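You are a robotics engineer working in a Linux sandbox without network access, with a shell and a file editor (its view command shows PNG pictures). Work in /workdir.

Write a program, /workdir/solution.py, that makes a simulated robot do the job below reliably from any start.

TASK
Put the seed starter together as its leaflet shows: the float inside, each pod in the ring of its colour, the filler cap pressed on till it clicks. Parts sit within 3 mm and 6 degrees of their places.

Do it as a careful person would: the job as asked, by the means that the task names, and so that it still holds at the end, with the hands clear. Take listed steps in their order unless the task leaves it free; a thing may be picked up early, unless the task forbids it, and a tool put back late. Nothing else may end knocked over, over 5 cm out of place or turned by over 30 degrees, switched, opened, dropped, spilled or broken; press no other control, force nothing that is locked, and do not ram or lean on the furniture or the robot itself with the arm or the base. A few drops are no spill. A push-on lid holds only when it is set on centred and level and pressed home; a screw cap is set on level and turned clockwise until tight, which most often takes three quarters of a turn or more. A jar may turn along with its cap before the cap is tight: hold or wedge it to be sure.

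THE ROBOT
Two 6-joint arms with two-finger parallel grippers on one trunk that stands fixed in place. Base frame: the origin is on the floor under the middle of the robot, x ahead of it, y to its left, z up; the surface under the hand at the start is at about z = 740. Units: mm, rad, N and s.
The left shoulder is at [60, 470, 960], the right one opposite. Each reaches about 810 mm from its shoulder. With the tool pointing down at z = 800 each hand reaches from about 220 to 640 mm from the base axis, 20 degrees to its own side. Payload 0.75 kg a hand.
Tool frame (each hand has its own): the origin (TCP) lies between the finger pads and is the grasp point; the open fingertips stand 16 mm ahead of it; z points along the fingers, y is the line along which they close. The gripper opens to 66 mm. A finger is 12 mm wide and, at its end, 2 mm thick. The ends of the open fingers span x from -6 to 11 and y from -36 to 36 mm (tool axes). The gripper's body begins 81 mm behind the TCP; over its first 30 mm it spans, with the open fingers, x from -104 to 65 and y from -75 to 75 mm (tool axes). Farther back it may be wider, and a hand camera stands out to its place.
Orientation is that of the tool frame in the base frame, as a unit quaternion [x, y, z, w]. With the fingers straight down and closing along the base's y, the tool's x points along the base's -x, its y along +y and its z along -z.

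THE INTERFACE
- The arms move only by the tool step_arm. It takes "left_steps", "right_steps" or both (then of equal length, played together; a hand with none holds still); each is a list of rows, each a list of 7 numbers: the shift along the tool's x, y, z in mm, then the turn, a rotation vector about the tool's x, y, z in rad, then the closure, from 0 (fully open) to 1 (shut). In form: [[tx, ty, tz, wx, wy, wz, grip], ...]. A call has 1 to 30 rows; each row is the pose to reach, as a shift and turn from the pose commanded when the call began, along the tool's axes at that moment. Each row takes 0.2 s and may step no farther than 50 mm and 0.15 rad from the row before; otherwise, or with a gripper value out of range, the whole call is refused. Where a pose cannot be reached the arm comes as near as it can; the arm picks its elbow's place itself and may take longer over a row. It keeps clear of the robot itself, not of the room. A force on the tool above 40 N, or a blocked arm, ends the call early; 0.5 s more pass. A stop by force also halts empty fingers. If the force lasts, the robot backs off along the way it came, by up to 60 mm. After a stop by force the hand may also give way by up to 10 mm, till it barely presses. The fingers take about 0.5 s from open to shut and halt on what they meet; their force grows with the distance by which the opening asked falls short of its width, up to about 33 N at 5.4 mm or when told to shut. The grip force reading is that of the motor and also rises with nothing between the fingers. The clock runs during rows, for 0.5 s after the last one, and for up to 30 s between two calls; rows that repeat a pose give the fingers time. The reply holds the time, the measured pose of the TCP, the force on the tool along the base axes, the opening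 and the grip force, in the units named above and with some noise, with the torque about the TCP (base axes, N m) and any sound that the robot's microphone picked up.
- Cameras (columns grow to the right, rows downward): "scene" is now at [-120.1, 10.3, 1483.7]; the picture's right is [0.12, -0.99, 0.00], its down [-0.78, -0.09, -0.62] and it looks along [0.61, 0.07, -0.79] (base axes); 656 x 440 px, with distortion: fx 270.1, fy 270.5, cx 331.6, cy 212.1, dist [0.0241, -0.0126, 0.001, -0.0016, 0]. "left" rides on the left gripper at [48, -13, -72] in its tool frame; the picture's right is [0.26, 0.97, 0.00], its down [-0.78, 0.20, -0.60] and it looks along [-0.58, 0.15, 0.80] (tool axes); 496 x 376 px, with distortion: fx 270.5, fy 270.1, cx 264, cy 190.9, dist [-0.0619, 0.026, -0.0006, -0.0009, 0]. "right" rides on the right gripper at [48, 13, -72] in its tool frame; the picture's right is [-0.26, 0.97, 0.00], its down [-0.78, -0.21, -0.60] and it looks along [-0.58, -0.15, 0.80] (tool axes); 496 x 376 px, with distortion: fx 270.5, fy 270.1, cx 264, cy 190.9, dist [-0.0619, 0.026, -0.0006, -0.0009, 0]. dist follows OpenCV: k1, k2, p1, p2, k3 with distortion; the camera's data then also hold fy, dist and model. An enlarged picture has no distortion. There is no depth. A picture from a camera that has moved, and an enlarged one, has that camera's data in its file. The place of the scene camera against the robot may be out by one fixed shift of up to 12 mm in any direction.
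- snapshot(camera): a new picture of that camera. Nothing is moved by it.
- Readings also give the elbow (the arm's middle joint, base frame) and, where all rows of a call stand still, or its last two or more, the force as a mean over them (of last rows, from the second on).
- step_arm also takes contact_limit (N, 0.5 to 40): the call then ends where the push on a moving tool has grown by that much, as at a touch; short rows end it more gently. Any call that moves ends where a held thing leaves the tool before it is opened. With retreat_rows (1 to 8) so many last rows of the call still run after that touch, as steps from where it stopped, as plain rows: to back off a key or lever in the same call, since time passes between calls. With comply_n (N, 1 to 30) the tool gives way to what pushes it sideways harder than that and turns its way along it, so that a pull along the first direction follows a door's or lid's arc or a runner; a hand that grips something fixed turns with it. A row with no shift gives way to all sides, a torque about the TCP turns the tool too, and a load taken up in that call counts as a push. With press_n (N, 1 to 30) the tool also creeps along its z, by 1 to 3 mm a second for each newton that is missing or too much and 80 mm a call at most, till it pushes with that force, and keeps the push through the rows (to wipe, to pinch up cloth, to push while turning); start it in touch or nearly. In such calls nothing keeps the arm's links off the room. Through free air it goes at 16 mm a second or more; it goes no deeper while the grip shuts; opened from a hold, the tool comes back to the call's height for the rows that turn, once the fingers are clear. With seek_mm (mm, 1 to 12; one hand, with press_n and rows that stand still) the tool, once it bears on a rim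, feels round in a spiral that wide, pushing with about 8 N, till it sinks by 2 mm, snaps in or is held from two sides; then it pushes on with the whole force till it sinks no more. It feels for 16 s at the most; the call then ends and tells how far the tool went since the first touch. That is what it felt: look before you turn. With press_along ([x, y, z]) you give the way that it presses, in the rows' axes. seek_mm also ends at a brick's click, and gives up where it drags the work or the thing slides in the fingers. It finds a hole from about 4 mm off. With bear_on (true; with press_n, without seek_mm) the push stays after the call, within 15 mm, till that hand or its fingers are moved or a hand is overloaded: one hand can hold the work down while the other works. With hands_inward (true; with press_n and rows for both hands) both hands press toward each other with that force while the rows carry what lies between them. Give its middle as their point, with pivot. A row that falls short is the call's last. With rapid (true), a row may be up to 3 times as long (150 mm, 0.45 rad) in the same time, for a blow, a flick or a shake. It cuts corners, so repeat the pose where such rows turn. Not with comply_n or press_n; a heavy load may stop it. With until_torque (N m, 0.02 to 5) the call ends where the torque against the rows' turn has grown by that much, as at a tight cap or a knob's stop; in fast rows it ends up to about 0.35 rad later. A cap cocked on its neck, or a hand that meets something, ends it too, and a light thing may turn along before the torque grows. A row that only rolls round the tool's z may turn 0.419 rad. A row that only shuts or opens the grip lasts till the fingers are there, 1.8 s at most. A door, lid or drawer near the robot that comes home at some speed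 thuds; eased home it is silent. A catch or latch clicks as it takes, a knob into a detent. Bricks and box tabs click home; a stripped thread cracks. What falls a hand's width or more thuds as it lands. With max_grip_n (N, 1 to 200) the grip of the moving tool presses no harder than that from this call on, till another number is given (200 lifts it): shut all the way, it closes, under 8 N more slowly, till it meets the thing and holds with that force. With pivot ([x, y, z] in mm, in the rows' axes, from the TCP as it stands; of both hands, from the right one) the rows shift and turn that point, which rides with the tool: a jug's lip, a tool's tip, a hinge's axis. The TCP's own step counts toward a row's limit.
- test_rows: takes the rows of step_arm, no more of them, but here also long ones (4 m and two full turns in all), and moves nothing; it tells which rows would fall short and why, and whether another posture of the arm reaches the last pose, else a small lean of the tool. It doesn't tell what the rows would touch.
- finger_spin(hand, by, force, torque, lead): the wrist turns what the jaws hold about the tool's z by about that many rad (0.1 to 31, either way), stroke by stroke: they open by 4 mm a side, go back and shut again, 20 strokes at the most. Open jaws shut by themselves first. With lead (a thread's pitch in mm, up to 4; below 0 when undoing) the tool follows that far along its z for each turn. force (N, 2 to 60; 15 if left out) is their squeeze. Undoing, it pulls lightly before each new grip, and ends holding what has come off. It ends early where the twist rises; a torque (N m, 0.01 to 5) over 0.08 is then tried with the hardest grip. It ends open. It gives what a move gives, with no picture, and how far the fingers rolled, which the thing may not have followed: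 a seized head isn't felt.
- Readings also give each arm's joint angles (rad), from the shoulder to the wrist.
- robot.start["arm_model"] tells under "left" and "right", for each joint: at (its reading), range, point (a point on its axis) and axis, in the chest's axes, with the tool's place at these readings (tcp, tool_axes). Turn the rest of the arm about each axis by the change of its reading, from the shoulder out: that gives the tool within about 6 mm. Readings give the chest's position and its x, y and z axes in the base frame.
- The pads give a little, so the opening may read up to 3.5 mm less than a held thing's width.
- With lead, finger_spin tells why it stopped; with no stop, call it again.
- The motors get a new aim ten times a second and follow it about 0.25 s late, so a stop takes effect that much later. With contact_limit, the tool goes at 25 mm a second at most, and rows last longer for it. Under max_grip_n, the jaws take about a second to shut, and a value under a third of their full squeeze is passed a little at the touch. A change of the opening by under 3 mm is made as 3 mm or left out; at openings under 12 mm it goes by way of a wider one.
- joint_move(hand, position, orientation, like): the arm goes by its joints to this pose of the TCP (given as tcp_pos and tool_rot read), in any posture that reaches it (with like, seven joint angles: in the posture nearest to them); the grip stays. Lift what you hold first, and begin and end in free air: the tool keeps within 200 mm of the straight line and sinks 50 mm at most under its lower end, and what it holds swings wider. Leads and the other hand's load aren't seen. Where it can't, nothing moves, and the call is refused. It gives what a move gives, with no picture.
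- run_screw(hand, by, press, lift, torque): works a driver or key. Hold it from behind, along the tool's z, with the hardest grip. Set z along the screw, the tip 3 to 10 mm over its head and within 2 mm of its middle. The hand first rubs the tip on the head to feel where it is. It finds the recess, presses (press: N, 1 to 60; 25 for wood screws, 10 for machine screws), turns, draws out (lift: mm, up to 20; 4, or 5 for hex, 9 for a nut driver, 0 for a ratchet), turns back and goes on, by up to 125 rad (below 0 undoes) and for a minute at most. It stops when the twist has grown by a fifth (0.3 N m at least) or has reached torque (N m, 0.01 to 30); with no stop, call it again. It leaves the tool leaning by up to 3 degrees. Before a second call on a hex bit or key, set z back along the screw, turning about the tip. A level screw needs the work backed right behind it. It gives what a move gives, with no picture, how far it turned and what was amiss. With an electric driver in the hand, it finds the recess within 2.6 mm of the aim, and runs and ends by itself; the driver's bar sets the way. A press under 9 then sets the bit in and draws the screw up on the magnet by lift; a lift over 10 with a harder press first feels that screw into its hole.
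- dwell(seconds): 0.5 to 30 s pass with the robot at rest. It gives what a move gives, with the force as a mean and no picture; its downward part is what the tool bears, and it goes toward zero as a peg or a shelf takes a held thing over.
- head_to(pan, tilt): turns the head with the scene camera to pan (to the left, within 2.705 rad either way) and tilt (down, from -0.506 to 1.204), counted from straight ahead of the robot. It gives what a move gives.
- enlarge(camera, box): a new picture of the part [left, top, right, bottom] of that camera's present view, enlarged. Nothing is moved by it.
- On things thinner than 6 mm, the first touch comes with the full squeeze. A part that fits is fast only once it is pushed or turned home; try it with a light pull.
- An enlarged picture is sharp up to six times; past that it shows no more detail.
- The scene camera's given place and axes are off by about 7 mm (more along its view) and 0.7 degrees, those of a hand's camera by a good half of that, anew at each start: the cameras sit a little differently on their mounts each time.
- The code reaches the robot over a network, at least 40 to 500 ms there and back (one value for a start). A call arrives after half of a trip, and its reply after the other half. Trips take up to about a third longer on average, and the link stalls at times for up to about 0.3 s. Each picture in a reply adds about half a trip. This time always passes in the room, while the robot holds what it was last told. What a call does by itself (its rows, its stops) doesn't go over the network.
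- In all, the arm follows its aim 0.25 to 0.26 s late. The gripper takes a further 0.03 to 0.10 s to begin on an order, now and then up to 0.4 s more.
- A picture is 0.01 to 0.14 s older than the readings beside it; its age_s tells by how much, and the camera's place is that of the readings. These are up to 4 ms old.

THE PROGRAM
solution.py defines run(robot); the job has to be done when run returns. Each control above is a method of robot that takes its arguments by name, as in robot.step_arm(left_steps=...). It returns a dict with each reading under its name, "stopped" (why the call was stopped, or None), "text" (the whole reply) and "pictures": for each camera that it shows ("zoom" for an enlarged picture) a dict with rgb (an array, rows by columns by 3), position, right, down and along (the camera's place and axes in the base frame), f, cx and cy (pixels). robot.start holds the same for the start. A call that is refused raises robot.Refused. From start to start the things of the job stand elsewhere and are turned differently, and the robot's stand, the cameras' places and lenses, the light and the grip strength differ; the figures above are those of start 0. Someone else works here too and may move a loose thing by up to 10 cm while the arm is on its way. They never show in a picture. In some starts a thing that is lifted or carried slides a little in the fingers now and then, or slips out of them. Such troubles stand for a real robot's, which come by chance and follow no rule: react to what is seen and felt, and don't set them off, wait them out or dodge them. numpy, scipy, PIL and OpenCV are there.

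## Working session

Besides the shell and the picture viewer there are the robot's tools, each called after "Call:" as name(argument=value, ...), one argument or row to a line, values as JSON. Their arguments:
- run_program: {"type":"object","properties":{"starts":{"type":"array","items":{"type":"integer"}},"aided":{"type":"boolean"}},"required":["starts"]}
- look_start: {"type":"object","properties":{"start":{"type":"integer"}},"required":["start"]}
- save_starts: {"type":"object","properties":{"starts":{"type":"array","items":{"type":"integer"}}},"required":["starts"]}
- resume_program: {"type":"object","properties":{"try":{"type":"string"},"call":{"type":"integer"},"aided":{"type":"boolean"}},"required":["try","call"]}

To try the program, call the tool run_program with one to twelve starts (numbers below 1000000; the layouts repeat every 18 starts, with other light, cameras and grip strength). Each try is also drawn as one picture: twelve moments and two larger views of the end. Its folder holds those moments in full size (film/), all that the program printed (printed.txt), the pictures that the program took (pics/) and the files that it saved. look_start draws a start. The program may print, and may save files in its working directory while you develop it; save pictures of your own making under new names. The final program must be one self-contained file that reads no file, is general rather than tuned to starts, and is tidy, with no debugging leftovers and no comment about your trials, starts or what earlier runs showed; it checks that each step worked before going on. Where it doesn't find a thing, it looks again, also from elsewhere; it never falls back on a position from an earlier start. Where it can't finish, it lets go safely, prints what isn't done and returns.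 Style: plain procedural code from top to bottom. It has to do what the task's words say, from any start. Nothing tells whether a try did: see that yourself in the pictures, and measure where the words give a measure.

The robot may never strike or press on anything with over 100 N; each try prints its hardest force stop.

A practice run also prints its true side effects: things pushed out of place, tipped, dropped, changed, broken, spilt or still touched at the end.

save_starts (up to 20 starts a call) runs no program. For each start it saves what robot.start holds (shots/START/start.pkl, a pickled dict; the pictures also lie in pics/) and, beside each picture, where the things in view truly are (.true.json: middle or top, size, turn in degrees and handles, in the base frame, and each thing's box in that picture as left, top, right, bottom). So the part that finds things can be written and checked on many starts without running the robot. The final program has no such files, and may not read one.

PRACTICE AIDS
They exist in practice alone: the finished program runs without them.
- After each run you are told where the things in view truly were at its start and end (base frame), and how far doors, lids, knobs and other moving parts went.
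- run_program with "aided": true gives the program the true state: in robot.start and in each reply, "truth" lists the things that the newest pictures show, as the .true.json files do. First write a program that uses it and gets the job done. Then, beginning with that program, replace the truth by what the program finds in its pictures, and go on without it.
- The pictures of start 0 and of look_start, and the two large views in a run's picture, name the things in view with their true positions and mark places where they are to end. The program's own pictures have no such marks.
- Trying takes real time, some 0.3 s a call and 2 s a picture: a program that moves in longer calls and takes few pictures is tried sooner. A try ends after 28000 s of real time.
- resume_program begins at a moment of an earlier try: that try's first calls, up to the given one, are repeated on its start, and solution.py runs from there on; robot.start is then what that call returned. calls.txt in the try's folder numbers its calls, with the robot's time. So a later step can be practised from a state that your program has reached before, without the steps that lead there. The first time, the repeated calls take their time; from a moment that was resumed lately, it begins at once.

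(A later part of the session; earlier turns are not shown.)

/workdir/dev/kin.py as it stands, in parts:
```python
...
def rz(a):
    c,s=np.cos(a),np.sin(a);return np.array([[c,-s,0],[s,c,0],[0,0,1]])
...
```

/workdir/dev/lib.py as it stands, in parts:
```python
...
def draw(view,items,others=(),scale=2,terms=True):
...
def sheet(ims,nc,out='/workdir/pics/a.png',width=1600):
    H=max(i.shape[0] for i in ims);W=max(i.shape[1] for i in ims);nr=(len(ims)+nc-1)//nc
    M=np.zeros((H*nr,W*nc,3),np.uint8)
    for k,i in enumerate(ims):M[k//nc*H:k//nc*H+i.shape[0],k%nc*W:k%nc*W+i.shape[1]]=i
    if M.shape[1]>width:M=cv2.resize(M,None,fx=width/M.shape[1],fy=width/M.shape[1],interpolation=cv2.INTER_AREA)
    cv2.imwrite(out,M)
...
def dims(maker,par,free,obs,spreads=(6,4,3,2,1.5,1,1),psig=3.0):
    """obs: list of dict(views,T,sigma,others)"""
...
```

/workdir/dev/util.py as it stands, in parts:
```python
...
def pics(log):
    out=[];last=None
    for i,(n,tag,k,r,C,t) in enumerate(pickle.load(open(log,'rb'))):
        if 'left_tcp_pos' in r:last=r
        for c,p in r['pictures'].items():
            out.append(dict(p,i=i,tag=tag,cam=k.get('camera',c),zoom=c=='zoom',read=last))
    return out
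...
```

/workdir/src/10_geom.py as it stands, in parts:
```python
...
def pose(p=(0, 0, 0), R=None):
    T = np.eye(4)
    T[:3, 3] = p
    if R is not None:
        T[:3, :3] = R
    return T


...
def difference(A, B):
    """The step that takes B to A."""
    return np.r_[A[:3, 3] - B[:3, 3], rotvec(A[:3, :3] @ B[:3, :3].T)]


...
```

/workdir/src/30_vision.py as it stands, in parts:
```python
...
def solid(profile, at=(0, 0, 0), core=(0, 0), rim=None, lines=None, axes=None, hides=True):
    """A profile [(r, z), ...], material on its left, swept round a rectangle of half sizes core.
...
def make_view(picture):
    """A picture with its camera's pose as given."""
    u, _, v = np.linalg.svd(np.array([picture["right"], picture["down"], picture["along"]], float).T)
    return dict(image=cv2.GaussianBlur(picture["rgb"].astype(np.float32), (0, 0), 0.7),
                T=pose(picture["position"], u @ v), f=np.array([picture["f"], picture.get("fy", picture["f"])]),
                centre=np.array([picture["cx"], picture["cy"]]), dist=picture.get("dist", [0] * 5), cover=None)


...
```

View /workdir/pics/a.png

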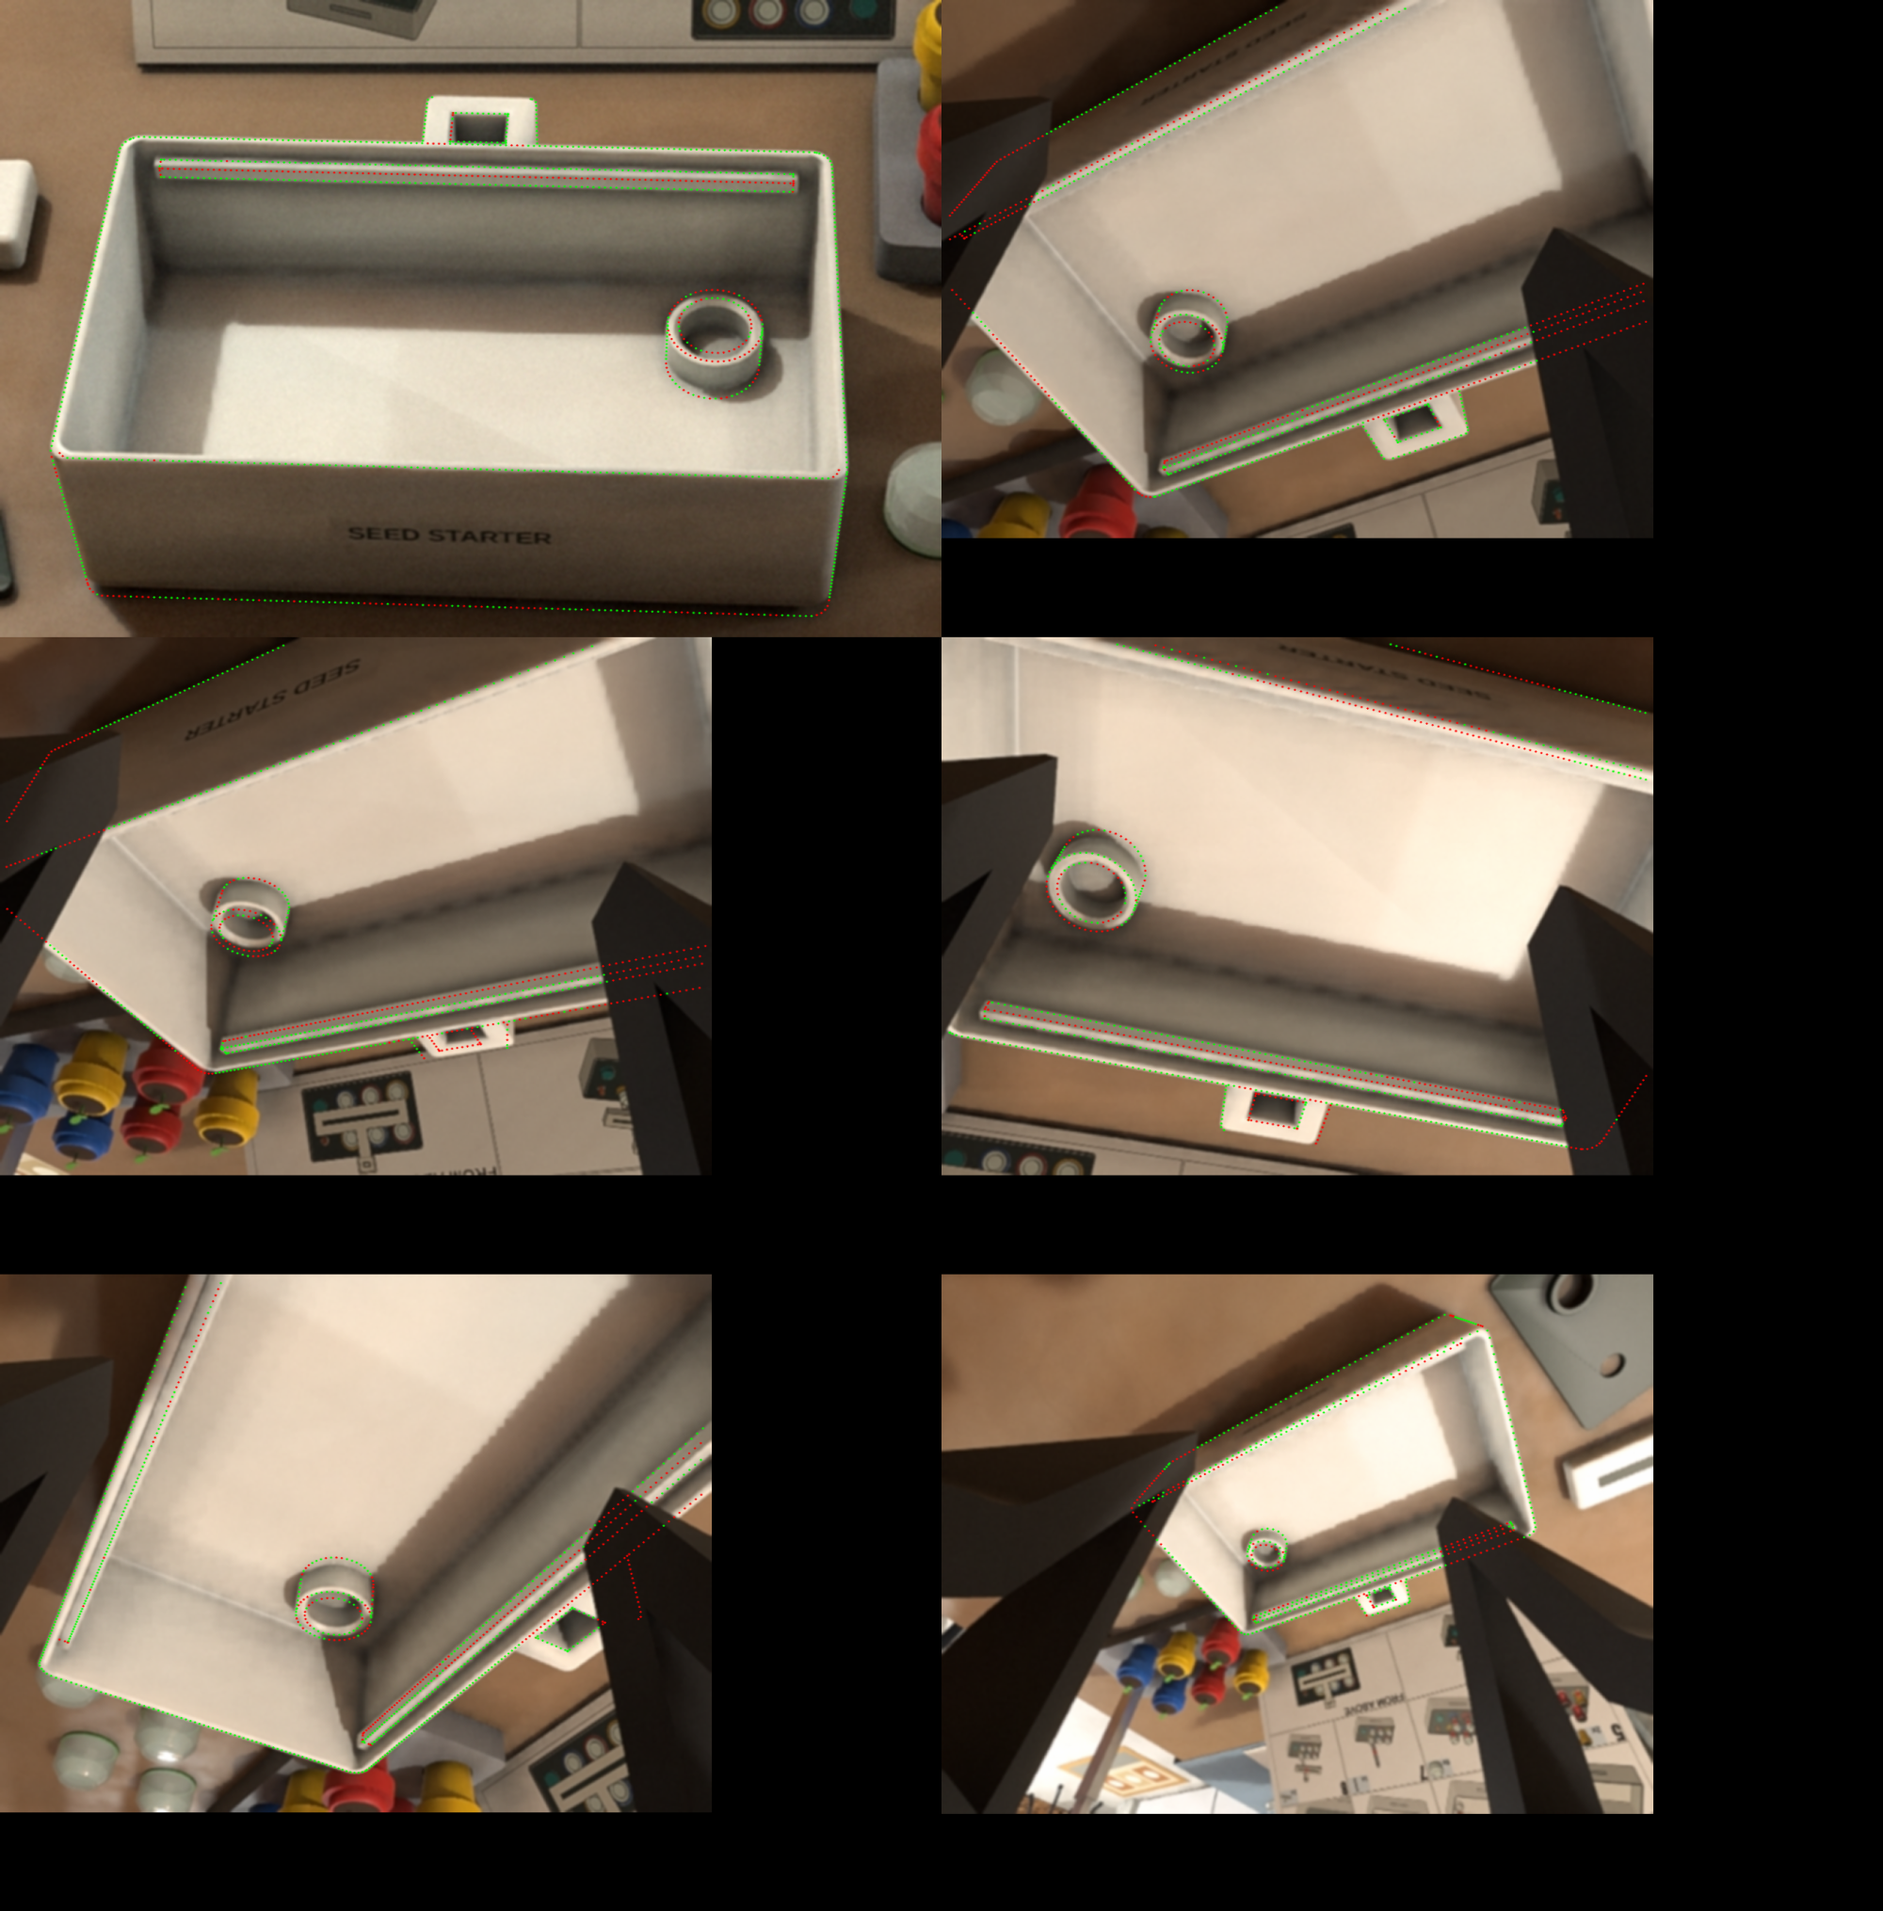

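```bash
cd /workdir; cat >> dev/lib.py <<'E'
import inspect
def defaults(f):return {k:v.default for k,v in inspect.signature(f).parameters.items()}
DEG=np.array([1,1,1,57.3,57.3,57.3])
E
cat > /tmp/t.py <<'E'
exec(open('/workdir/dev/lib.py').read())
P=pics('runs/004_start0/log.pkl');Q=pics('runs/007_start0/log.pkl')
def tank(hx=85,hy=145,cr=8,w=3,h=85,b=0.5,lz=75,lw=5,lt=5,ly=130,gx=40,gy=-100,gi=15.5,go=19.6,gz=23,sx=104,shx=19,shy=23,sz=75,ox=9,oy=12,sb=1):
    wall=solid([(0,0),(cr,0),(cr,h-b),(cr-b,h),(cr-w,h),(cr-w,3),(0,3)],core=(hx-cr,hy-cr),lines={3:('light',-1),4:('light',1)})
    led=[solid([(0,lz-lt),(0.1,lz-lt),(0.1,lz),(0,lz)],(s*(hx-w-lw/2),0,0),core=(lw/2,ly),lines={2:('light',-1)}) for s in(-1,1)]
    ring=solid([(gi,3),(go,3),(go,gz),(gi,gz),(gi,3)],(gx,gy,0),lines={2:('light',-1),3:('light',1)})
    so=solid([(0,0),(3,0),(3,sz),(2,sz)],(sx,0,0),core=(shx-3,shy-3),lines={2:('light',-1)},hides=False)
    hole=solid([(0.2,sz),(0.01,sz)],(sx,0,0),core=(ox,oy),lines={1:('light',1)},hides=False)
    return [wall,ring,so,hole]+led
Tt=pose((496,39.6,740),rz(np.radians(-2)))
par=defaults(tank)
obs=[]
for p in [P[5],P[30],P[32],P[34],P[36],P[29],P[31],P[33],P[35]]:
    v=make_view(p)
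    r=fit([v],tank(),Tt,[8,8,8,2,2,2],search=25,spreads=(12,8,5,3,2,1.5,1))
    obs.append(dict(views=[v],T=r['T'],sigma=[8,8,8,2,2,2]))
Tt=pose((509,66,740),rz(np.radians(-2)))
for p in [Q[28],Q[29]]:
    v=make_view(p)
    r=fit([v],tank(),Tt,[8,8,8,2,2,2],search=25,spreads=(12,8,5,3,2,1.5,1));print(r['share'])
    if r['share']>0.5:obs.append(dict(views=[v],T=r['T'],sigma=[8,8,8,2,2,2]))
par=dims(tank,par,[k for k in par if k not in('hy','h','lt','sb','b')],obs)
for o in obs:print(difference(o['T'],o['prior'])*DEG,difference(o['T'],Tt)*DEG)
sheet([draw(o['views'][0],[(tank(**par),o['T'])]) for o in [obs[0],obs[1],obs[3],obs[-1]]],2,width=1800)
E
python3 /tmp/t.py
```

```text
0.5220123529434204
0.5315037369728088
6617/8094 hx=85.04(0.17) cr=8.50(0.58) w=3.70(0.06) lz=74.79(0.11) lw=3.72(0.11) ly=131.83(0.37) gx=39.82(0.31) gy=-99.85(0.19) gi=14.71(0.11) go=19.72(0.10) gz=23.45(0.37) sx=104.35(0.50) shx=19.43(0.28) shy=23.03(0.17) sz=74.30(0.44) ox=8.76(0.19) oy=11.34(0.20)
[-0.76  0.09  0.96 -0.03 -0.   -0.02] [-20.21 -25.28   0.27  -0.2    0.21  -0.07]
[-0.27  0.39  0.56  0.01  0.01 -0.07] [-13.98 -12.62  -5.71   1.89   0.3   -0.25]
[-0.21 -0.08  0.23  0.2   0.01  0.08] [-13.95 -16.38  -9.22   1.94   0.13  -0.47]
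[-1.38 -0.02  1.61  0.02  0.5  -0.02] [-13.9  -14.9   -2.59   1.86   0.31   0.06]
[-0.65  0.86  0.9   0.2  -0.14  0.15] [-16.95 -16.3   -9.41   1.83   0.54  -0.6 ]
[-0.25  0.24  0.44  0.24  0.09  0.11] [-14.36 -12.54  -5.45   1.89   0.37  -0.22]
[-0.35 -0.01  0.09  0.13  0.11  0.02] [-15.1  -15.66  -8.34   1.94   0.41  -0.52]
[ 0.04  0.06 -0.02  0.11 -0.01  0.03] [-13.83 -14.99  -2.68   1.91   0.2    0.08]
[-0.11  0.81  0.44  0.02  0.08 -0.05] [-17.19 -15.71  -9.08   1.84   0.6   -0.65]
[-0.08  0.05 -0.13  0.06 -0.02  0.05] [-9.48  2.24 -4.48  0.54  0.65  2.57]
[ 0.61  0.02 -0.72  0.14  0.32 -0.05] [-9.59  2.37 -3.09  0.41  1.2   2.39]
```

View /workdir/pics/a.png

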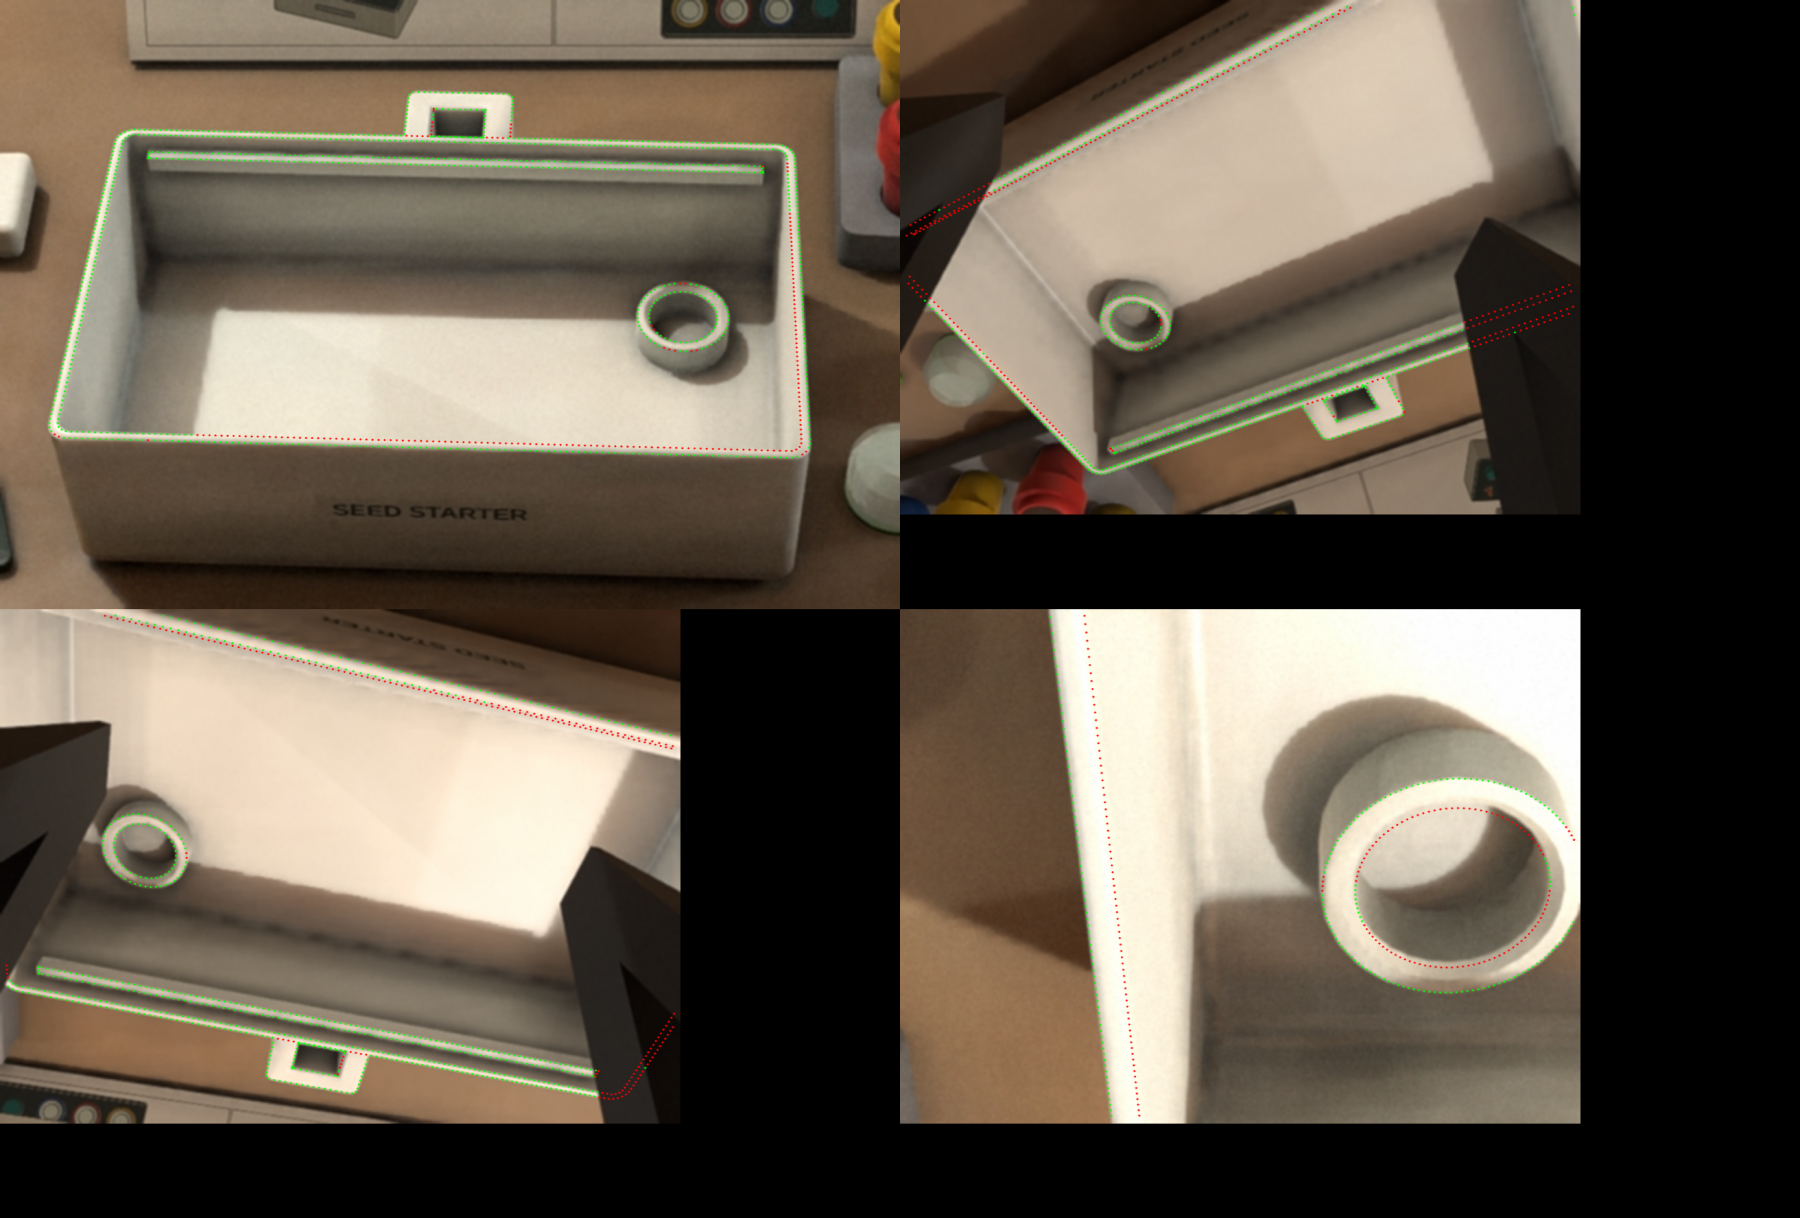

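```bash
cd /workdir; cat > /tmp/t.py <<'E'
exec(open('/workdir/dev/lib.py').read())
P=pics('runs/004_start0/log.pkl');Q=pics('runs/007_start0/log.pkl')
def lamp(hx=25,hy=120,h=18,cr=4,b=1.5,sx=6,sy=100,aw=14,ah=18,a0=4,cx=104,chx=16,chy=18,ch=26,ox=5.3,oy=8.3):
    def block(x0,hx,hy,z0,z1):
        return solid([(0,z0),(cr-b,z0),(cr,z0+b),(cr,z1-b),(cr-b,z1),(0,z1)],(x0,0,0),core=(hx-cr,hy-cr),rim='light')
    stripe=solid([(0.2,h),(0.01,h)],(0,0,0.05),core=(sx,sy),lines={1:('light',1)},hides=False)
    hole=solid([(0.2,ch),(0.01,ch)],(cx,0,0.05),core=(ox,oy),lines={1:('light',1)},hides=False)
    return [block(0,hx,hy,0,h),block(55,40,aw,a0,ah),block(cx,chx,chy,0,ch),stripe,hole]
Tt=pose((610,359,740),rz(np.radians(-2)))
par=defaults(lamp)
obs=[]
for p in [P[4],P[25],P[26],P[27],P[28],Q[34],Q[36]]:
    v=make_view(p)
    r=max((fit([v],lamp(),pose(Tt[:3,3],rz(a)),[8,8,8,2,2,4],search=30,spreads=(12,8,5,3,2,1.5,1)) for a in np.radians([-12,-6,0,6])),key=lambda r:r['share'])
    print(r['share'],difference(r['T'],Tt)*DEG)
    obs.append(dict(views=[v],T=r['T'],sigma=[8,8,8,2,2,2]))
obs[-2]['views'].append(make_view(Q[35]));obs[-1]['views'].append(make_view(Q[37]))
par=dims(lamp,par,[k for k in par if k not in('hy',)],obs,spreads=(8,8,6,4,3,2,1.5,1,1))
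sheet([draw(o['views'][-1],[(lamp(**par),o['T'])]) for o in [obs[0],obs[4],obs[-2],obs[-1]]],2,width=1800)
E
python3 /tmp/t.py
```

```text
0.8048228025436401 [-2.26  0.28 -1.01 -0.36  1.43  2.68]
0.7833226323127747 [-5.04  6.98  0.96  0.41  2.34  1.53]
0.6647563576698303 [-2.15  2.57 -3.52  1.31  2.43  1.9 ]
0.6769349575042725 [-4.78  3.95  5.88 -0.24  2.64  1.47]
0.6726568937301636 [-6.45  2.27 -1.26  2.67  2.18  2.85]
0.7779161334037781 [-4.38  1.87  5.37  1.47  3.54  2.34]
0.7247616052627563 [-1.65  1.49  5.93  1.23  3.72  2.44]
2459/2817 hx=25.23(0.18) h=21.48(0.31) cr=5.83(0.54) b=1.83(0.26) sx=6.10(0.06) sy=100.45(0.26) aw=14.10(0.24) ah=21.29(0.73) a0=2.46(0.36) cx=104.17(0.46) chx=18.14(0.29) chy=18.48(0.21) ch=26.45(0.31) ox=5.24(0.18) oy=8.16(0.17)
```

View /workdir/pics/a.png

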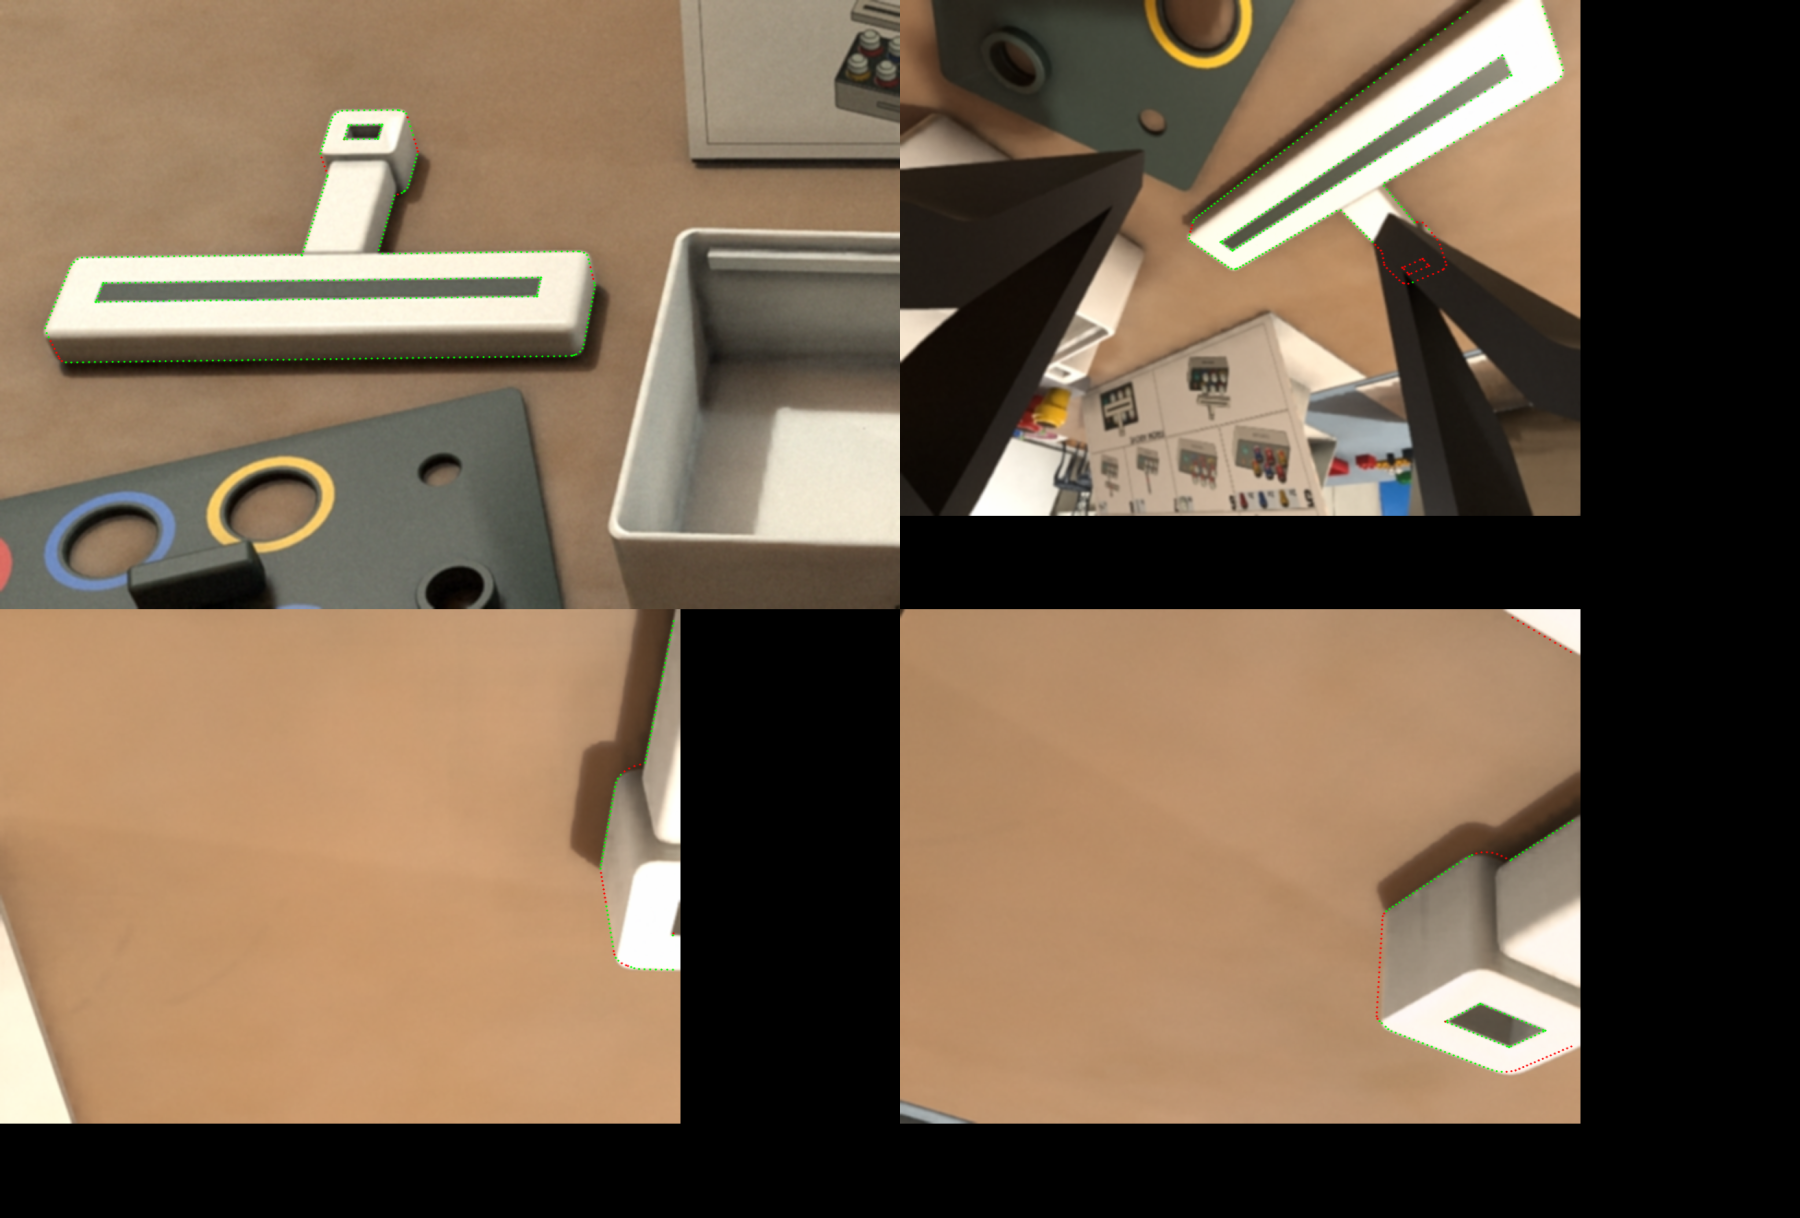

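```bash
cd /workdir; python3 - <<'E'
import json,glob
seen={}
for f in sorted(glob.glob('shots/*/pics/*.true.json')):
    for t in json.load(open(f))['things']:
        seen.setdefault(t['name'],[]).append((f.split('/')[1],t['centre'],t['size'],t['yaw'],t['tilt'],t['foot_top_z']))
for n,v in seen.items():
    print(n,len(v),v[0])
    if 'lamp' in n and 'post' not in n or 'light' in n:
        for x in v:print('   ',x)
E
cat > /tmp/t.py <<'E'
exec(open('/workdir/dev/lib.py').read())
P=pics('runs/004_start0/log.pkl');Q=pics('runs/007_start0/log.pkl')
sheet([Q[i]['rgb'][...,::-1] for i in (4,6,8,9,11,13,17,19,21,23,25,27)],4,width=1984)
E
python3 /tmp/t.py
```

```text
seed starter tank 54 ('0', [515.0, 39.0, 782.0], [290.0, 208.0, 85.0], -92.0, 0, [740.0, 825.0])
level float 54 ('0', [514.0, -439.0, 790.0], [28.0, 28.0, 100.0], -103.0, 0, [740.0, 840.0])
grow deck 54 ('0', [448.0, 371.0, 754.0], [280.0, 160.0, 28.0], -72.0, 0, [740.0, 768.0])
red seed pod 108 ('0', [667.0, -244.0, 785.0], [44.0, 44.0, 77.0], -94.0, 0, [747.0, 824.0])
pod dome 324 ('0', [453.0, -148.0, 755.0], [43.0, 43.0, 31.0], -92.0, 0, [740.0, 771.0])
blue seed pod 108 ('0', [594.0, -306.0, 785.0], [44.0, 44.0, 77.0], -94.0, 0, [747.0, 824.0])
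yellow seed pod 108 ('0', [672.0, -176.0, 785.0], [44.0, 44.0, 77.0], -94.0, 0, [747.0, 824.0])
lamp post 54 ('0', [643.0, -374.0, 847.0], [22.0, 16.0, 206.0], -94.0, 0, [744.0, 950.0])
```

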